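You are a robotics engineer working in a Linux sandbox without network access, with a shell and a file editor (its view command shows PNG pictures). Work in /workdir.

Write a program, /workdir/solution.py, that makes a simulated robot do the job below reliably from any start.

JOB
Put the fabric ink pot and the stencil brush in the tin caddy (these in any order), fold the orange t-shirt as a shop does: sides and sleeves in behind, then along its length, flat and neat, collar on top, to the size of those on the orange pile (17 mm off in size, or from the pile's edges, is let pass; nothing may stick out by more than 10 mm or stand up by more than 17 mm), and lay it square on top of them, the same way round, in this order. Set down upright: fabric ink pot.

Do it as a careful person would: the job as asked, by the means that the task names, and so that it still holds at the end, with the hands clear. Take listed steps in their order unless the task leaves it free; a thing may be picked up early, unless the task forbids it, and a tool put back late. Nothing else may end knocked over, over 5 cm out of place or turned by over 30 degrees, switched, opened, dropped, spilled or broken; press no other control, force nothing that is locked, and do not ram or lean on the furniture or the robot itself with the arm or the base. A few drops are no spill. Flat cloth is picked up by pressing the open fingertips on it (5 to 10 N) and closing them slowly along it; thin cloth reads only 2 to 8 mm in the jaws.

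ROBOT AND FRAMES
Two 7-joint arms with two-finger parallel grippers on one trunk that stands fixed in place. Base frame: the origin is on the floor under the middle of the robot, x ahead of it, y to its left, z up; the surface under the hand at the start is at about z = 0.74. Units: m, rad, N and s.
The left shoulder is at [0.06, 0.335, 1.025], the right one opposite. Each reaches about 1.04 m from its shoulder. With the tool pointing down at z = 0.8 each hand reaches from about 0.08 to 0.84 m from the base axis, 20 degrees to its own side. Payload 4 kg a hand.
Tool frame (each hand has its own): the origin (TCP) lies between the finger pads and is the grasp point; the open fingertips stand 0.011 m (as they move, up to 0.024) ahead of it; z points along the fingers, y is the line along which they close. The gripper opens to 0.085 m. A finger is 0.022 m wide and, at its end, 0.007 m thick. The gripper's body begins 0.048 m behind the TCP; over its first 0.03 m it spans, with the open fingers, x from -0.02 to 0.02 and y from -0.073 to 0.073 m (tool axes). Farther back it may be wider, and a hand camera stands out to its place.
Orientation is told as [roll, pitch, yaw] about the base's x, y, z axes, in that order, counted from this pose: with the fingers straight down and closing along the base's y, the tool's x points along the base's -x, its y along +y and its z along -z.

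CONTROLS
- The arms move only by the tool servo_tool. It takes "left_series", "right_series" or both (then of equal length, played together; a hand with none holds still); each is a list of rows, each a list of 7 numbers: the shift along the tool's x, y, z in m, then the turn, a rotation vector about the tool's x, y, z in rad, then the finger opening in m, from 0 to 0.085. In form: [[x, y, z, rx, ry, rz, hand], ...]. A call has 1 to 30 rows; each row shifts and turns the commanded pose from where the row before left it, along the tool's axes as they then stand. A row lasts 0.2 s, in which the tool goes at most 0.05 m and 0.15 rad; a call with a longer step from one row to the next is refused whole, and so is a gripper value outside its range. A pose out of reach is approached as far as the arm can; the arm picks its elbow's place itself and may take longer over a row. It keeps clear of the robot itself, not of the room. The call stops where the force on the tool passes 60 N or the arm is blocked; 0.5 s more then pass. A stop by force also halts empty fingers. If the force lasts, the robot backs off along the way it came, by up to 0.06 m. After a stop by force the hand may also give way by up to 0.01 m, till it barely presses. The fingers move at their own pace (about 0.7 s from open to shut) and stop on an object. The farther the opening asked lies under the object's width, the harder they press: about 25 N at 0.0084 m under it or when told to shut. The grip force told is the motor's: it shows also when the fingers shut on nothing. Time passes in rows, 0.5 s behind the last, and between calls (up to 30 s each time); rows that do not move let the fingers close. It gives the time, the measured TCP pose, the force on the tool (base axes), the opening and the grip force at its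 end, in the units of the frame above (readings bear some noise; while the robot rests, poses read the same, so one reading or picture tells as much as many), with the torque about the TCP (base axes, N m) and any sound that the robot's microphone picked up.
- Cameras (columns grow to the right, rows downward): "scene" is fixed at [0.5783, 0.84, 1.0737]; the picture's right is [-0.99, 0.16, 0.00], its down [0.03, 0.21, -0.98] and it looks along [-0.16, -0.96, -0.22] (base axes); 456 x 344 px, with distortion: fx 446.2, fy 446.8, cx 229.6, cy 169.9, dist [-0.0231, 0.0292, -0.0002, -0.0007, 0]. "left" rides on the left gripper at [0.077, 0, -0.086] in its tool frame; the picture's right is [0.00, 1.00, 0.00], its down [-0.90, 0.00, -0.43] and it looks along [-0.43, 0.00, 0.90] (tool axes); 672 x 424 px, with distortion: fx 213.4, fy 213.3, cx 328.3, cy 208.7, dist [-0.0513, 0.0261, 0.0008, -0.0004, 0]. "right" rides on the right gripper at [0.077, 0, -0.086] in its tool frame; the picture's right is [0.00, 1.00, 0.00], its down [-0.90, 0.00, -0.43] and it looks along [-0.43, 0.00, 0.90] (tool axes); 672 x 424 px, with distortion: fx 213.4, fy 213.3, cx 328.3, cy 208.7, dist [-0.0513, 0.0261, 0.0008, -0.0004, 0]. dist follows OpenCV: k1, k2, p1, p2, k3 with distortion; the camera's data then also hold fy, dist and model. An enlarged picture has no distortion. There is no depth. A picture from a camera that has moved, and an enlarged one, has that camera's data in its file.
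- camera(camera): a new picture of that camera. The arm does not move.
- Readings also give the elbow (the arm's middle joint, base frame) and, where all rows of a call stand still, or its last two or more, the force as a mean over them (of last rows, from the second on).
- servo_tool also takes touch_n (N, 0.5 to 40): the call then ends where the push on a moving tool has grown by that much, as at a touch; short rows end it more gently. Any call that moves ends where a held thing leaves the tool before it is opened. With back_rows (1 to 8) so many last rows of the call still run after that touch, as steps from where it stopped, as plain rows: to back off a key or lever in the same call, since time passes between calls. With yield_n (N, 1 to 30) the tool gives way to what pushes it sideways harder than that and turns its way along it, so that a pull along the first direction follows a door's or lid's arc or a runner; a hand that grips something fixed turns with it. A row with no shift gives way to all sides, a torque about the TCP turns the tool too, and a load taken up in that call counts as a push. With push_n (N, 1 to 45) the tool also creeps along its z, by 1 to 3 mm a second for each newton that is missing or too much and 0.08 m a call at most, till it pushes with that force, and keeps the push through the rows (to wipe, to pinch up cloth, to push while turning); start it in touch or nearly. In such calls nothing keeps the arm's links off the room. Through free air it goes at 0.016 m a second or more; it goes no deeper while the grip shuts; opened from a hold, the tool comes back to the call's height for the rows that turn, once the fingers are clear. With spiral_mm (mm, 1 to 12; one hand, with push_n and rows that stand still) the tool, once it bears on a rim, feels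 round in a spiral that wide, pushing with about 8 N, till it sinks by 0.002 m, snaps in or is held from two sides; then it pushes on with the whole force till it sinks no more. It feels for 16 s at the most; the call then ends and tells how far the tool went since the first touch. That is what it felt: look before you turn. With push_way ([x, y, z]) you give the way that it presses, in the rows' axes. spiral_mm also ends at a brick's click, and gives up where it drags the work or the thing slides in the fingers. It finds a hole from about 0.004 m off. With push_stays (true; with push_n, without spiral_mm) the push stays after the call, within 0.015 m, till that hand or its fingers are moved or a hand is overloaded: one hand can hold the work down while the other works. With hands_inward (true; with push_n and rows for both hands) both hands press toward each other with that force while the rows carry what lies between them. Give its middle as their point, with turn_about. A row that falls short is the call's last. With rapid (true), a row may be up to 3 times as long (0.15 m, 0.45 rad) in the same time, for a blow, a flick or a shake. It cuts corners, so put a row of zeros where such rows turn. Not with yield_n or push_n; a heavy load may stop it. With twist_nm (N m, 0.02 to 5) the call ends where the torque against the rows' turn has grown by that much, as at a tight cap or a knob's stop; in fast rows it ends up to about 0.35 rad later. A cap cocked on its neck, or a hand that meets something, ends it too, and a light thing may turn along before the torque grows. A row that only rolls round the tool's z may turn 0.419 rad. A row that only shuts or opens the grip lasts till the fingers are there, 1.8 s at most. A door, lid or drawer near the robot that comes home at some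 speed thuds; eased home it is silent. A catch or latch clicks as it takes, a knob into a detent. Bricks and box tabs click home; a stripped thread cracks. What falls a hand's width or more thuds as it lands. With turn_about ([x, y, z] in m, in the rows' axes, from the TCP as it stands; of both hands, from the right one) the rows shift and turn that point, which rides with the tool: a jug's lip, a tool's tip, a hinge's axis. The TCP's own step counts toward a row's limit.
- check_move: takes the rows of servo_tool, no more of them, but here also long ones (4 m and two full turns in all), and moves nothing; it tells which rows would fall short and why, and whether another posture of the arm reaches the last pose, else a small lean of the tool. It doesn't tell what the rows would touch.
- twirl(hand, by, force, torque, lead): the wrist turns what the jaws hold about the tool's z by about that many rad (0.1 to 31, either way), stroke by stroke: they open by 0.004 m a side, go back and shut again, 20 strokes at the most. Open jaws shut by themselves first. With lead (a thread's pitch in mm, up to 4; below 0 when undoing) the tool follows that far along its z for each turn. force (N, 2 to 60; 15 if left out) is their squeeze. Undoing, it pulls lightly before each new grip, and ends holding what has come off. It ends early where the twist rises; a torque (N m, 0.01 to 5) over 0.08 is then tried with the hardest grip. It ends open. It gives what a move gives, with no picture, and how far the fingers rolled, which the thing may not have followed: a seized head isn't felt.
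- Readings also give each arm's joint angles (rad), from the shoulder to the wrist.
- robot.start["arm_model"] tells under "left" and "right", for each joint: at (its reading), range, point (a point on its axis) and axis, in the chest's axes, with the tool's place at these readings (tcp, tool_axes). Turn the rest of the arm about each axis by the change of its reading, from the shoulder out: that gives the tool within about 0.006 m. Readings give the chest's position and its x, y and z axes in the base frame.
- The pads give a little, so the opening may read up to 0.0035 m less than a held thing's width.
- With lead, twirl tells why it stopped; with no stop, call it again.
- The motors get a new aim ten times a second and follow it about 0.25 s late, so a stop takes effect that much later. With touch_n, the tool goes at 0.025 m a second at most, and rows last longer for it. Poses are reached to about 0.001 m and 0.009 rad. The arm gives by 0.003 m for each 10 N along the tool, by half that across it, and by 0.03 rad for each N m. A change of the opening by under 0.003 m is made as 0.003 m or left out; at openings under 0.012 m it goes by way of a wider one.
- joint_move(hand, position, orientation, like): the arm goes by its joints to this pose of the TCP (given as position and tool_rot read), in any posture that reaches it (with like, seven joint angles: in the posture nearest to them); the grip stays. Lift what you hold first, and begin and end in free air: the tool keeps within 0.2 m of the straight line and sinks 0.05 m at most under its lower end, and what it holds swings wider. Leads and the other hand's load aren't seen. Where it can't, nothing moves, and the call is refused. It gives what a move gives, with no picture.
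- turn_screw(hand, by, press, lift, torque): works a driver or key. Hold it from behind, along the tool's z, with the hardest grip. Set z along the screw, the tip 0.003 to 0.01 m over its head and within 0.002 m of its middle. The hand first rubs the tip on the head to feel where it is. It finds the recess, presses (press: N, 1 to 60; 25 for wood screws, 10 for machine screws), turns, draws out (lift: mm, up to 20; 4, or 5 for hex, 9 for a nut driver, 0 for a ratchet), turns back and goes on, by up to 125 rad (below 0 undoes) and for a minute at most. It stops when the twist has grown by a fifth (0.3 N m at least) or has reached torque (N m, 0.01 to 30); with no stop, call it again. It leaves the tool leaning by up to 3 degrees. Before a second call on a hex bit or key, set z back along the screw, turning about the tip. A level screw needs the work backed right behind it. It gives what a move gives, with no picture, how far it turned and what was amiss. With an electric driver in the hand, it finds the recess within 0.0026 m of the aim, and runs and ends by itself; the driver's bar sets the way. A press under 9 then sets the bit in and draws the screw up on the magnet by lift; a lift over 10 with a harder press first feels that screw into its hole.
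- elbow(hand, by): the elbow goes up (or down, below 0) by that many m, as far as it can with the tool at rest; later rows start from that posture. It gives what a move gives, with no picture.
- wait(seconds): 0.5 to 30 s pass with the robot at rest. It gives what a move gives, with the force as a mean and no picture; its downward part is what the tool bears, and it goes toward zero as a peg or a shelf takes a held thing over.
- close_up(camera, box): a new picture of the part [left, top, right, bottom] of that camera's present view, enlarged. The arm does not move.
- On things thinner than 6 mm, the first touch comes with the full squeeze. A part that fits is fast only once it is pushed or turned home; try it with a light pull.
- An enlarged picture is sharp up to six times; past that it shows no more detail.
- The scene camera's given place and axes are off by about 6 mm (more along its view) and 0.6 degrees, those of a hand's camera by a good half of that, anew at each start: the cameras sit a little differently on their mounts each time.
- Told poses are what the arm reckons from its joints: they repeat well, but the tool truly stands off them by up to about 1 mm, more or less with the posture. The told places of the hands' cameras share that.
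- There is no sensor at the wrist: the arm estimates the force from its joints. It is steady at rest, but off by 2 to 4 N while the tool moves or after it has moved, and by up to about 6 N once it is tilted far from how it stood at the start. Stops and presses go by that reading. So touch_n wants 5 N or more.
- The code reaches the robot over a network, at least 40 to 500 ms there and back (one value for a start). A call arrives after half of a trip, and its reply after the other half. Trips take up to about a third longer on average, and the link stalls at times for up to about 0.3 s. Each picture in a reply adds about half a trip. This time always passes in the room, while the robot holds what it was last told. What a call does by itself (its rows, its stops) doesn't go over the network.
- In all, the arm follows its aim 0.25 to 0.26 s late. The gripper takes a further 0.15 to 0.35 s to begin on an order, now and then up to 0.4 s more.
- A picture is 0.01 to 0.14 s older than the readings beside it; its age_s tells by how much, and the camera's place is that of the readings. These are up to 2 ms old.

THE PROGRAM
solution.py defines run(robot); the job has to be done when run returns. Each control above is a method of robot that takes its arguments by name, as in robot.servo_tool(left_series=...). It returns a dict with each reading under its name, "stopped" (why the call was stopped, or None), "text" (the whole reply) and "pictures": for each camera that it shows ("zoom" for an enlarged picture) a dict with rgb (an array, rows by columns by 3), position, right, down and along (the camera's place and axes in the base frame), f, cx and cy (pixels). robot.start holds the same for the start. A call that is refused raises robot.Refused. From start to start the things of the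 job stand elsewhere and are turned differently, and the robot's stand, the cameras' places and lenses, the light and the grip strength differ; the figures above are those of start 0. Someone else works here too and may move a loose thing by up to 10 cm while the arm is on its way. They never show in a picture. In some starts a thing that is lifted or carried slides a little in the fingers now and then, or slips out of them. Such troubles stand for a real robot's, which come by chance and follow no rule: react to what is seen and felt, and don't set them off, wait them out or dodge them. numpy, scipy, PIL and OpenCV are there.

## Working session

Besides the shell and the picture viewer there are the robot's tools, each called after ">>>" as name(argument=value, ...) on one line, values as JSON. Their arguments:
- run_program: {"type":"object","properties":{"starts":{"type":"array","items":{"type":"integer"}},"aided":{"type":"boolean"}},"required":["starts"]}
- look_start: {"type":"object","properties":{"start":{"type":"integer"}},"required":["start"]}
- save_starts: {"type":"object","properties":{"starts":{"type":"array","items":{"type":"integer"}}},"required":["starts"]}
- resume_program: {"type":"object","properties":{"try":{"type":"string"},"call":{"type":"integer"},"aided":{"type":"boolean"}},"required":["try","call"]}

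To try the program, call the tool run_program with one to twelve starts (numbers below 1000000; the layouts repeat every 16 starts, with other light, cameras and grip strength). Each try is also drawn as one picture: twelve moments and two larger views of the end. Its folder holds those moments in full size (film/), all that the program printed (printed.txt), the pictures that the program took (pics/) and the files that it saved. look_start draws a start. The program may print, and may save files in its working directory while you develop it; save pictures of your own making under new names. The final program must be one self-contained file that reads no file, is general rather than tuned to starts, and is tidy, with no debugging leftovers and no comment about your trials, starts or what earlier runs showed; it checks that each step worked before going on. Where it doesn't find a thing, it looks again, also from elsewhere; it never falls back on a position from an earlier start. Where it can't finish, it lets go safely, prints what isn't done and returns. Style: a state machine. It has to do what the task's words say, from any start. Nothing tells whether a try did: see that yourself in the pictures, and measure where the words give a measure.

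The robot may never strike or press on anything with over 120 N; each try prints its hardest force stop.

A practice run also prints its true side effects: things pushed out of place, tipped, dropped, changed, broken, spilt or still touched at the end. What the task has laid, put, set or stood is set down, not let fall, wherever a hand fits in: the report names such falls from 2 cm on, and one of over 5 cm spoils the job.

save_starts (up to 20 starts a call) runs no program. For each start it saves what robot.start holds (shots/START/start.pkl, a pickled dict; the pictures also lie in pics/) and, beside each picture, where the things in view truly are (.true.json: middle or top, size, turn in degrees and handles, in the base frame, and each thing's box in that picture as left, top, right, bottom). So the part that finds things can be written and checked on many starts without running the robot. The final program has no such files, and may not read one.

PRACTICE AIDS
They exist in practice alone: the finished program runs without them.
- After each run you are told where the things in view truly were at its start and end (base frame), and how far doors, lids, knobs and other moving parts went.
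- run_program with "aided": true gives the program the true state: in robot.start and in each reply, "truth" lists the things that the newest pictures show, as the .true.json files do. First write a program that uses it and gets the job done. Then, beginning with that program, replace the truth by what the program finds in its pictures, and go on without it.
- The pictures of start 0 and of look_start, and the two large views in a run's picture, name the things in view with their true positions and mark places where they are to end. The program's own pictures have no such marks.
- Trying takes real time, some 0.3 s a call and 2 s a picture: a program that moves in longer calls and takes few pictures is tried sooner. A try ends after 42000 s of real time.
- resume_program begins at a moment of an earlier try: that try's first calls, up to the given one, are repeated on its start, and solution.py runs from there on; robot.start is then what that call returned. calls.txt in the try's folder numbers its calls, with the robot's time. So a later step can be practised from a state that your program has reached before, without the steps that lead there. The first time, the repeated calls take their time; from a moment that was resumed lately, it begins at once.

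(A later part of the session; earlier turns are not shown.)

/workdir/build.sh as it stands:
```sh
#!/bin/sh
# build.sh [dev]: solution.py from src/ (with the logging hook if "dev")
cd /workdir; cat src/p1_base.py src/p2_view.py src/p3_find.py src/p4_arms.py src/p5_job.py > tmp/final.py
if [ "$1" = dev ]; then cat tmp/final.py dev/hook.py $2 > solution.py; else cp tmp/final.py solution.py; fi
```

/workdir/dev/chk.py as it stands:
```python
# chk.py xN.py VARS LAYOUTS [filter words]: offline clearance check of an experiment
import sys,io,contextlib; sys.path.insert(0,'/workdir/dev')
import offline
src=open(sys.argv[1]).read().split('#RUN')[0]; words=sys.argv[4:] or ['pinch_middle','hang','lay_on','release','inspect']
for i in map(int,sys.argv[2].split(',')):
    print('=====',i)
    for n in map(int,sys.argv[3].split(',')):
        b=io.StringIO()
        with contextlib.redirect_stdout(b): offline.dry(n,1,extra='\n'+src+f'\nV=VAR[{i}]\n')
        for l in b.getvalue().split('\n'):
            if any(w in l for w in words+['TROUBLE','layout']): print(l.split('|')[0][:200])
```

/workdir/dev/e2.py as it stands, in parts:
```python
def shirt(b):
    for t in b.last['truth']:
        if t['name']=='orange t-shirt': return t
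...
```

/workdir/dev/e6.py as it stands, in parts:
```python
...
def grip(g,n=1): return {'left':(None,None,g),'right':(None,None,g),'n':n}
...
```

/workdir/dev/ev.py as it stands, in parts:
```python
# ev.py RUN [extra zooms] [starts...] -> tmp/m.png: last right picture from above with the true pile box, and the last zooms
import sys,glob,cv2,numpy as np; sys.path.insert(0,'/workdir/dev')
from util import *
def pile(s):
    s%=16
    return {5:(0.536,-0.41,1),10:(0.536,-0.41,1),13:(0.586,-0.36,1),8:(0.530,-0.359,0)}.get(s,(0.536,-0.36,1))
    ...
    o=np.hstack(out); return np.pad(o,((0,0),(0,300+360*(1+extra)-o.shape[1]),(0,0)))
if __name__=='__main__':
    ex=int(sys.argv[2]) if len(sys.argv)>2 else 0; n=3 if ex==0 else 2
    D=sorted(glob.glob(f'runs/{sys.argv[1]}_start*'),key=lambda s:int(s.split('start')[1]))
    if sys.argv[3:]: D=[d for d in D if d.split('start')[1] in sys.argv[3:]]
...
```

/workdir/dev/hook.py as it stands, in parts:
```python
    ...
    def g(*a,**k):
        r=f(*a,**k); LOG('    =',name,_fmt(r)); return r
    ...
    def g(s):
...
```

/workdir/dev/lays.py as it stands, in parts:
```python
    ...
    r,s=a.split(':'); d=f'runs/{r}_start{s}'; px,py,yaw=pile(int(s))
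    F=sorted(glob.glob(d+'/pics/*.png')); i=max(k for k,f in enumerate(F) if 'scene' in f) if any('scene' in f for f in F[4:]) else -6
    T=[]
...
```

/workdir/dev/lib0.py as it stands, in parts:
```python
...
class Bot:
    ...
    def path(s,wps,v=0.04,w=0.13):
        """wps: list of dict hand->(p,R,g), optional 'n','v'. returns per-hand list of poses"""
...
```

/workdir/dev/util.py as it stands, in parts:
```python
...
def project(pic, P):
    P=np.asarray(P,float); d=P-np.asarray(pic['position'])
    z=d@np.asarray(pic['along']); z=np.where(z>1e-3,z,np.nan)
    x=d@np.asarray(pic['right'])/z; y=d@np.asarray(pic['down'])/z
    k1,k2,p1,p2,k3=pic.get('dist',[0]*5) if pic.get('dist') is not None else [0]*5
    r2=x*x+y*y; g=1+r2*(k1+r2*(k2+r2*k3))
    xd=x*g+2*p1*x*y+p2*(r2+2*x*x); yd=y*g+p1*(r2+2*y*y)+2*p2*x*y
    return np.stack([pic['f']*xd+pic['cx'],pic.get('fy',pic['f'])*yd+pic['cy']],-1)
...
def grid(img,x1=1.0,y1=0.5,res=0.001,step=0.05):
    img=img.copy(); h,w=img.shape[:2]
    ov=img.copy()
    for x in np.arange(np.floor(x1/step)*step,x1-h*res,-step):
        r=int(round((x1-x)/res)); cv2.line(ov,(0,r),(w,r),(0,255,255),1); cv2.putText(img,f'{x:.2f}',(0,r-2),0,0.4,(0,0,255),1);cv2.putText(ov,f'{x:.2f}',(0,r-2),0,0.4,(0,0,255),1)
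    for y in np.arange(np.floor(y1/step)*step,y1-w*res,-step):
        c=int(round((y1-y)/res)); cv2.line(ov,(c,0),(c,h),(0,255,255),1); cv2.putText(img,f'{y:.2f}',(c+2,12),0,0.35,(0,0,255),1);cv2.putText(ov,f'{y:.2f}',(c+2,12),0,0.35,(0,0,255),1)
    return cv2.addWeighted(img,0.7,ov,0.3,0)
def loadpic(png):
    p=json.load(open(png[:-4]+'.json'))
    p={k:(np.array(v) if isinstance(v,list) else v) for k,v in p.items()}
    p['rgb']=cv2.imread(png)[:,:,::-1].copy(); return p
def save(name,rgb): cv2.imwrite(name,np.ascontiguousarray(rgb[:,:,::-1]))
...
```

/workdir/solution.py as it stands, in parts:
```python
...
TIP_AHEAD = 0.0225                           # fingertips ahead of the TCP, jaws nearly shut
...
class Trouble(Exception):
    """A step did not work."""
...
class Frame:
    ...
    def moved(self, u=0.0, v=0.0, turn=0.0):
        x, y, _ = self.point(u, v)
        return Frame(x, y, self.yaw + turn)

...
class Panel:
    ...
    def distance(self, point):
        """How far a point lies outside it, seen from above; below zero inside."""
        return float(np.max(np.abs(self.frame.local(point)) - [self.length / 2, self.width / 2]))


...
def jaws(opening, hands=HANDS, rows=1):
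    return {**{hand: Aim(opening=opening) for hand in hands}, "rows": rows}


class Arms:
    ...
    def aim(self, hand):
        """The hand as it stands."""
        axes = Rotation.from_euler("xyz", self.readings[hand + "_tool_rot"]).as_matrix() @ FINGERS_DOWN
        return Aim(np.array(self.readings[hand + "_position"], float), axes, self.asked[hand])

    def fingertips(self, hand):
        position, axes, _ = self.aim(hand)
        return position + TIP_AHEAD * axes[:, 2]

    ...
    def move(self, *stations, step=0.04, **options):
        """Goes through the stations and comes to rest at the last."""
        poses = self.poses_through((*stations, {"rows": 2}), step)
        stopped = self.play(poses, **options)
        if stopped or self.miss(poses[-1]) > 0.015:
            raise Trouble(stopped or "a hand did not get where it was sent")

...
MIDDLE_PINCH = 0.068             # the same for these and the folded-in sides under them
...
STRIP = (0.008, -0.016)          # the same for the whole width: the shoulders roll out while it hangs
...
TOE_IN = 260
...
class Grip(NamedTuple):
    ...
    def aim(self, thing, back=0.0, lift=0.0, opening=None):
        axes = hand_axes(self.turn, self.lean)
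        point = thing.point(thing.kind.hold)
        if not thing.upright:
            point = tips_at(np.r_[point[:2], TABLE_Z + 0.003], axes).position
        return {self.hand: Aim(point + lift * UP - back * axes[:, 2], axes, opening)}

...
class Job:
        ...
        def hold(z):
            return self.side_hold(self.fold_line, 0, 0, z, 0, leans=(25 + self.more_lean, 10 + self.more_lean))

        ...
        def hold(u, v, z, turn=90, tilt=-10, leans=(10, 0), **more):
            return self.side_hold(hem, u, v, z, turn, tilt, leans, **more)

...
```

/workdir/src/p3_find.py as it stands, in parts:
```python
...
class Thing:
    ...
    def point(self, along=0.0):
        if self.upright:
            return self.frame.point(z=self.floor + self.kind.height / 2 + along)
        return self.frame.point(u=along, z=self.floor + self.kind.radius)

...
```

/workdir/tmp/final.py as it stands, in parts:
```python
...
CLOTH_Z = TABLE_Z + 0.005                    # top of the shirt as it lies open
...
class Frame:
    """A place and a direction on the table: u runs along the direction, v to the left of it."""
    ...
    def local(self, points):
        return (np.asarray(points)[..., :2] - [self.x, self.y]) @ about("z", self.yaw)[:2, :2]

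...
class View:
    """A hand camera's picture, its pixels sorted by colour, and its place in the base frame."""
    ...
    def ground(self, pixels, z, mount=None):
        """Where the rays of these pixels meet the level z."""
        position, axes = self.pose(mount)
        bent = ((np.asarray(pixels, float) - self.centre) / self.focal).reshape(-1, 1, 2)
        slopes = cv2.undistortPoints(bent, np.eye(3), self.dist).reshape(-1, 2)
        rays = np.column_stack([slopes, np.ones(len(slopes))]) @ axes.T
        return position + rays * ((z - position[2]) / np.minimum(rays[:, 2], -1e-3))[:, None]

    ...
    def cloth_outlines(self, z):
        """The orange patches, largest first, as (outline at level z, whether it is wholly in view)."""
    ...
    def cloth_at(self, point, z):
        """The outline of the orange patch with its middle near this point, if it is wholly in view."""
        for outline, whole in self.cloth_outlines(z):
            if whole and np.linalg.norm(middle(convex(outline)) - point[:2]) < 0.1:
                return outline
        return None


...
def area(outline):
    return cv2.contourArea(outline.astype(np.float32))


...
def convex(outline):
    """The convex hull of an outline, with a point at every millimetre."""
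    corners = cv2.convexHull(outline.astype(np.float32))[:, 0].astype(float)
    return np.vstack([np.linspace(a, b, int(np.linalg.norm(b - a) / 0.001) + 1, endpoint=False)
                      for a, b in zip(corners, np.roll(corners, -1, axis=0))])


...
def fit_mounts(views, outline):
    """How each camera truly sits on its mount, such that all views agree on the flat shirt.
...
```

View /workdir/runs/031_start2/film.png

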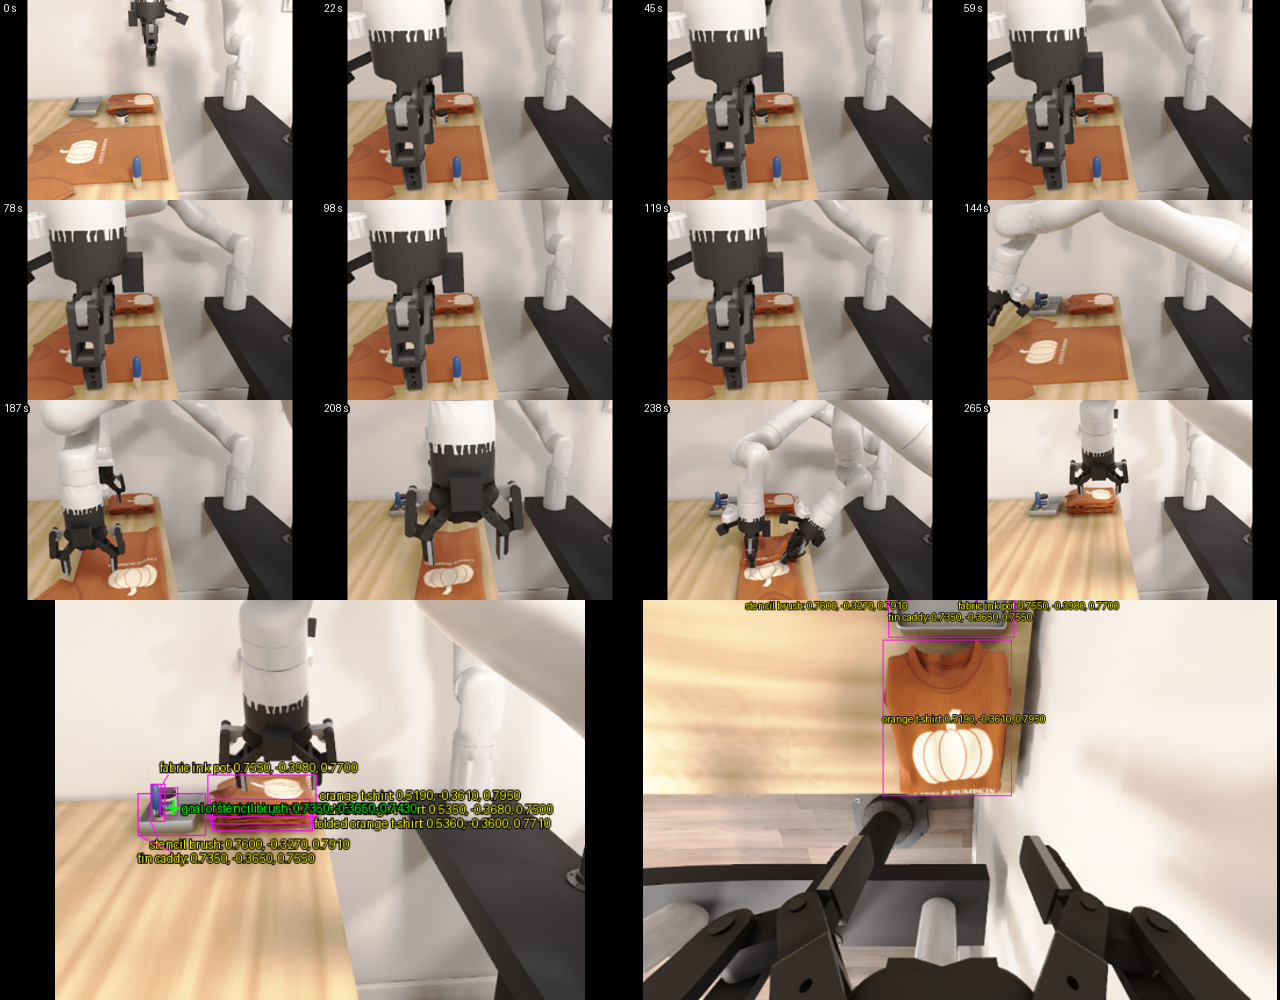

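```bash
cd /workdir; cat > dev/judge.py <<'E'
# judge.py RUN [starts] -> table + tmp/m.png ; works on unaided runs (mounts refitted from the survey pictures)
import sys,glob,os,pickle,cv2,numpy as np; sys.path.insert(0,'/workdir/dev')
from util import loadpic,save
from ev import pile
G={'__name__':'x'}; exec(''.join(open(f'/workdir/src/{p}.py').read() for p in('p1_base','p2_view','p3_find')),G); globals().update({k:v for k,v in G.items() if k[:2]!='__'})
def V(f,m=None): h='left' if 'left' in f.split('/')[-1] else 'right'; return View(h,loadpic(f),0.085,np.zeros(6) if m is None else m[h])
def hands(d): return [f for f in sorted(glob.glob(d+'/pics/*.png')) if ('left' in f or 'right' in f) and '/000_' not in f]
def mounts(d):
    if not os.path.exists(d+'/mounts.pkl'):
        vs=[V(f) for f in hands(d)[:4]]; P=[convex(o) for o,_ in vs[1].cloth_outlines(CLOTH_Z) if area(o)>0.015]
        pickle.dump(fit_mounts(vs,P[0])[0],open(d+'/mounts.pkl','wb'))
    return pickle.load(open(d+'/mounts.pkl','rb'))
def top(d,res=0.0006,z=0.797):
    s=int(d.split('start')[1]); P=Frame(*pile(s)); v=V(hands(d)[-1],mounts(d)); rgb=loadpic(hands(d)[-1])['rgb']
    us=np.arange(0.138,-0.138,-res); vs=np.arange(0.125,-0.125,-res); px=v.project(P.grid(us,vs,z)).astype(np.float32)
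    im=cv2.remap(rgb,px[...,0],px[...,1],cv2.INTER_CUBIC); g=np.median(im[150:200,100:300,0]); im=np.clip(im*(175/g),0,255).astype(np.uint8)
    q=lambda u,w:(int(round((0.125-w)/res)),int(round((0.138-u)/res)))
    cv2.rectangle(im,q(.1145,.0945),q(-.1145,-.0945),(0,255,0),1)
    for e in(0.017,-0.017):
        for u in np.arange(-.1,.11,.02):
            for sg in(1,-1): cv2.circle(im,q(u,sg*(.0945+e)),1,(0,0,255),-1); cv2.circle(im,q(sg*(.1145+e),u*.8),1,(0,0,255),-1)
    cv2.putText(im,d.split('/')[-1],(2,14),0,0.55,(0,0,255),2)
    o=v.cloth_at(P.point(),z); return im,(None if o is None else P.local(convex(o))*1e3),v,P
def true_box(d,v,P):
    # the shirt's magenta box in the film's right view
    f=cv2.imread(d+'/film.png')[600:,640:].astype(int); m=(f[...,0]>170)&(f[...,2]>170)&(f[...,1]<110)
    sc=400/424; x0=(640-672*sc)/2; c=v.project(P.point(z=0.797))*sc+[x0,0]; r=int(c[1]+25); cols=np.where(m[r-8:r+8].mean(0)>0.6)[0]
    L,R=cols[cols<c[0]],cols[cols>c[0]]
    if not len(L) or not len(R): return None
    L,R=L.max(),R.min(); rows=np.where(m[:,L+2:R-1].mean(1)>0.7)[0]; T,B=rows[rows<c[1]],rows[rows>c[1]]
    if not len(T) or not len(B): return None
    T,B=T.max(),B.min(); g=lambda x,y,z=0.792:P.local(v.ground([[(x+.5-x0)/sc-.5,(y+.5)/sc-.5]],z))[0]*1e3
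    return g(L,c[1]-45)[1],g(R,c[1]-45)[1],g(c[0],T,0.785)[0],g(c[0],B,0.803)[0]
if __name__=='__main__':
    D=sorted(glob.glob(f'runs/{sys.argv[1]}_start*'),key=lambda s:int(s.split('start')[1]))
    if sys.argv[2:]: D=[d for d in D if d.split('start')[1] in sys.argv[2:]]
    T=[]
    for d in D:
        try: im,o,v,P=top(d)
        except Exception as e: print(d,'ERR',e); continue
        T.append(im); s='%-18s'%d[5:]
        if o is not None: s+=' outline L %+3.0f R %+3.0f far %+3.0f near %+3.0f size %3.0fx%3.0f'%(o[:,1].max()-94.5,-o[:,1].min()-94.5,o[:,0].max()-114.5,-o[:,0].min()-114.5,np.ptp(o[:,1]),np.ptp(o[:,0]))
        b=true_box(d,v,P)
        if b: s+=' | box L %+3.0f R %+3.0f far %+3.0f near %+3.0f size %3.0fx%3.0f'%(b[0]-94.5,-b[1]-94.5,b[2]-114.5,-b[3]-114.5,b[0]-b[1],b[2]-b[3])
        print(s,'|',' / '.join(open(d+'/printed.txt').read().strip().split('\n'))[:150])
    T+=[np.zeros_like(T[0])]*(-len(T)%4)
    save('tmp/m.png',np.vstack([np.hstack(T[i:i+4]) for i in range(0,len(T),4)]))
E
python3 dev/judge.py 031
```

```text
031_start0         outline L  +1 R  +2 far  +7 near  +2 size 193x238 | The job is done.
031_start1         outline L  +5 R  +8 far  +5 near  -1 size 203x233 | box L  +8 R +12 far  +9 near  +7 size 209x245 | The job is done.
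031_start2         outline L  +7 R  +4 far  +3 near  +4 size 200x236 | box L  +6 R  +5 far  +9 near  +8 size 200x246 | The job is done.
031_start3         outline L  +2 R +10 far  +1 near  -2 size 201x228 | The job is done.
031_start4         outline L  +5 R  +6 far  +3 near  -0 size 199x232 | The job is done.
031_start5         outline L  +1 R +10 far  +4 near  +1 size 200x234 | The job is done.
031_start6         outline L  -3 R  +6 far  +0 near  -1 size 192x229 | The job is done.
031_start7         outline L +11 R +12 far  -4 near  +9 size 211x234 | box L +14 R +16 far  +1 near +12 size 220x242 | The job is done.
031_start9         outline L  -4 R +13 far  +5 near  +1 size 199x235 | The job is done.
031_start10        outline L  -5 R +13 far  +3 near +10 size 196x242 | The job is done.
031_start11        outline L  +4 R  +9 far  +3 near  +2 size 202x233 | The job is done.
031_start13        outline L  -2 R  +9 far  +3 near  -3 size 196x229 | box L  +2 R +11 far  +6 near  +5 size 202x240 | The job is done.
```

View /workdir/tmp/m.png

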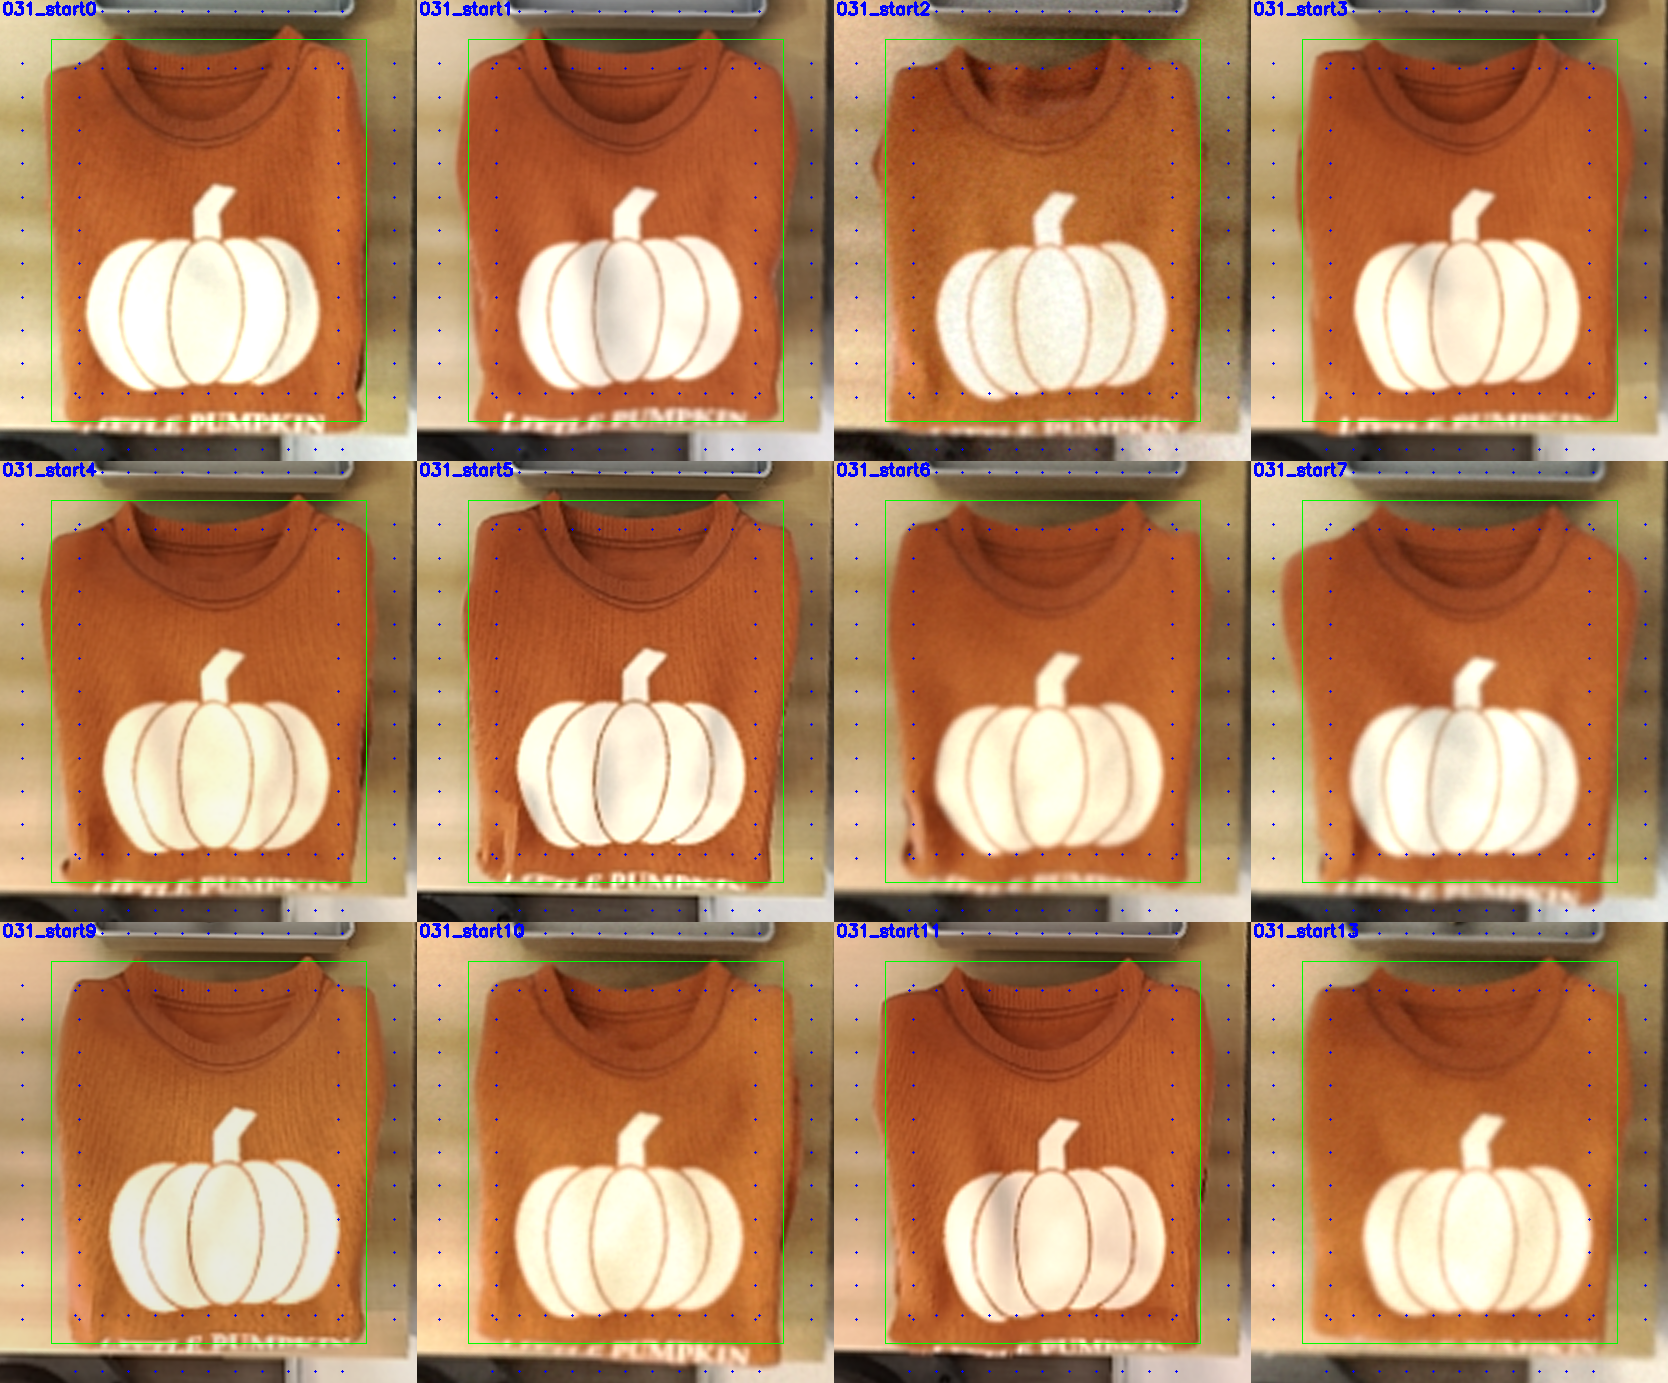

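```bash
cd /workdir; grep -h "measure_stack" runs/031_*/log.txt; python3 - <<'E'
import sys; sys.path.insert(0,'dev'); from ed import *
job('TOE_IN = 260\n','TOE_IN = (260, -400)             # by how much their leans change with that, in degrees a metre\n')
job('''    leans = leans or (43 - upright + TOE_IN * squeeze, 9 - upright - 400 * squeeze)
''','''    leans = leans or np.array([43, 9]) - upright + squeeze * np.array(TOE_IN)
''')
job('''    Both lean to the left, the left one more, to clear each other and what stands right of the pile.
''','''    Both lean to the left, the left one more, to clear each other and what stands right of the pile;
    `upright` takes as much off both leans.
''')
job('''LAYINGS = 3
''','''LAYINGS = 3
LET_PASS = 0.017                 # off the pile's size or its edges
PILE_RIM = 0.004                 # the pile's rounded edges lie this much beyond what is seen of them
''')
job('''        if abs(slope) > 0.1 or v.max() > 0.02 or abs(u.max() - hem - self.shirt.length) > 0.03:
''','''        if not (abs(slope) < 0.1 and v.max() < 0.02 and abs(u.max() - hem - self.shirt.length) < 0.03):
''')
job('''        if abs(strip.width - self.pile.width - np.mean(STRIP)) > 0.02 or abs(strip.length - self.shirt.length) > 0.03:
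''','''        if not (abs(strip.width - self.pile.width - np.mean(STRIP)) < 0.02 and abs(strip.length - self.shirt.length) < 0.03):
''')
job('''        if max(self.pile.distance(point) for point in convex(outline)) > 0.017:
            raise Trouble("the t-shirt stands out over the pile")
''','''        beyond = max(self.pile.distance(point) for point in convex(outline))
        wider = np.ptp(self.pile.frame.local(outline)[:, 1]) - self.pile.width
        if max(beyond, wider) > LET_PASS + PILE_RIM:
            raise Trouble("the t-shirt stands out over the pile")
''')
job('''        self.target = pile.moved(u=0.0165 - self.pile.length / 2)
''','''        self.target = pile.moved(u=0.0165 - self.pile.length / 2, turn=0.5)
''')
job("arms.move({**self.grip.aim(self.thing)}, jaws(","arms.move(self.grip.aim(self.thing), jaws(")
job("arms.move({**jaws(MIDDLE_PINCH, rows=4)}, hold(0.11))","arms.move(jaws(MIDDLE_PINCH, rows=4), hold(0.11))")
E
grep -n "fingertips" src/*.py; ./build.sh; python3 dev/offline.py 0 5 13 2>&1 | tail -12; python3 -m pyflakes solution.py 2>&1 | head
```

```text
    = measure_stack (0.5360,-0.3623,1.5) 0.2161x0.1833 top 0.784
    = measure_stack (0.5354,-0.3604,1.9) 0.2169x0.1848 top 0.781
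    = measure_stack (0.5355,-0.4125,0.4) 0.2163x0.1878 top 0.783
    = measure_stack (0.5363,-0.3616,1.4) 0.2169x0.1855 top 0.783
    = measure_stack (0.5854,-0.3615,1.3) 0.2166x0.1869 top 0.779
    = measure_stack (0.5366,-0.3614,1.4) 0.2167x0.1860 top 0.783
    = measure_stack (0.5360,-0.3623,1.6) 0.2165x0.1848 top 0.782
    = measure_stack (0.5352,-0.3616,1.5) 0.2164x0.1842 top 0.783
    = measure_stack (0.5363,-0.4120,1.1) 0.2155x0.1846 top 0.783
    = measure_stack (0.5363,-0.3612,1.2) 0.2184x0.1868 top 0.780
    = measure_stack (0.5338,-0.3618,1.2) 0.2161x0.1835 top 0.782
    = measure_stack (0.5353,-0.3620,1.2) 0.2172x0.1867 top 0.783
src/p1_base.py:19:TIP_AHEAD = 0.0225                           # fingertips ahead of the TCP, jaws nearly shut
src/p4_arms.py:12:    """The aim that brings the fingertips to a point; a leaning finger's lower corner to its level."""
src/p4_arms.py:54:    def fingertips(self, hand):
src/p5_job.py:301:        """Presses the open fingertips on the cloth and shuts them, again where they catch too little.
  release        t=217 rq6=0.124 | l [ 0.3  1.1 -1.   1.5  1.5  0.3 -0.4] r [ 0.4  0.5  0.4  2.2  0.5  0.3 -2. ]
layout 0 t=227 ['r90/15', 'r51/15']
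  pinch_first_si t=135 arm=0.158 | l [ 0.3  1.2 -0.5  0.6  0.8  1.1  2.5] r [ 0.8  0.6 -0.1  1.6  0.3  0.8 -1.1]
  draw_onto_pile t=207 arm=0.141 | l [ 1.   1.2 -0.7  0.8  1.4  0.9 -1.7] r [-0.1  0.6 -0.2  1.4  0.6  1.1 -0.5]
  turn_onto_pile t=213 arm=0.152 grip=0.019 rq6=0.122 | l [ 0.6  1.2 -0.9  1.4  1.6  0.3 -0.5] r [-0.2  0.4  0.1  2.3  0.1  0.1 -1.4]
  release        t=216 rq6=0.122 | l [ 0.5  1.2 -1.   1.4  1.4  0.4 -0.3] r [ 0.2  0.5  0.4  2.2  0.4  0.3 -1.8]
layout 5 t=225 ['r90/15', 'r47/15']
  pinch_first_si t=168 arm=0.149 | l [ 0.2  1.2 -0.5  0.6  0.8  1.   2.5] r [ 0.8  0.7 -0.1  1.4  0.4  0.9 -1.1]
  pinch_first_si t=170 arm=0.154 | l [ 0.2  1.3 -0.5  0.7  0.8  0.8  2.4] r [ 0.9  0.9 -0.1  1.5  0.4  0.7 -1.2]
  draw_onto_pile t=239 arm=0.157 | l [ 0.8  1.1 -0.7  0.9  1.5  0.9 -1.7] r [ 0.   0.8 -0.1  1.2  0.5  1.2 -0.5]
  turn_onto_pile t=245 grip=0.019 | l [ 0.4  1.2 -0.9  1.4  1.6  0.3 -0.3] r [ 0.1  0.5  0.2  2.2  0.2  0.2 -1.7]
layout 13 t=258 ['r90/15', 'l-17/15', 'r-25/15']
python3.13: No module named pyflakes
```

```bash
cd /workdir; python3 - <<'E'
import sys; sys.path.insert(0,'dev'); from ed import *
if 'def fingertips' in arms.s:
    arms('''    def fingertips(self, hand):
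        position, axes, _ = self.aim(hand)
        return position + TIP_AHEAD * axes[:, 2]

''','')
E
grep -n "fingertips(" dev/chk.py dev/offline.py dev/sim.py dev/hook.py dev/x15.py
./build.sh; python3 - <<'E'
import ast,re
s=open('/workdir/solution.py').read(); t=ast.parse(s)
names=[n.name for n in ast.walk(t) if isinstance(n,(ast.FunctionDef,ast.ClassDef))]+[x.id for n in t.body if isinstance(n,ast.Assign) for a in n.targets for x in ast.walk(a) if isinstance(x,ast.Name)]
print([n for n in names if len(re.findall(r'\b'+n+r'\b',s))<2], max(len(l) for l in s.split('\n')), len(s.split('\n')))
E
grep -n "TOE_IN\|LET_PASS\|turn=0.5" solution.py; python3 dev/offline.py 0 2>&1 | tail -1
```

```text
[] 139 1167
699:TOE_IN = (260, -400)             # by how much their leans change with that, in degrees a metre
704:LET_PASS = 0.017                 # off the pile's size or its edges
742:    leans = leans or np.array([43, 9]) - upright + squeeze * np.array(TOE_IN)
1105:        self.target = pile.moved(u=0.0165 - self.pile.length / 2, turn=0.5)
1159:        if max(beyond, wider) > LET_PASS + PILE_RIM:
layout 0 t=227 ['r90/15', 'r51/15']
```

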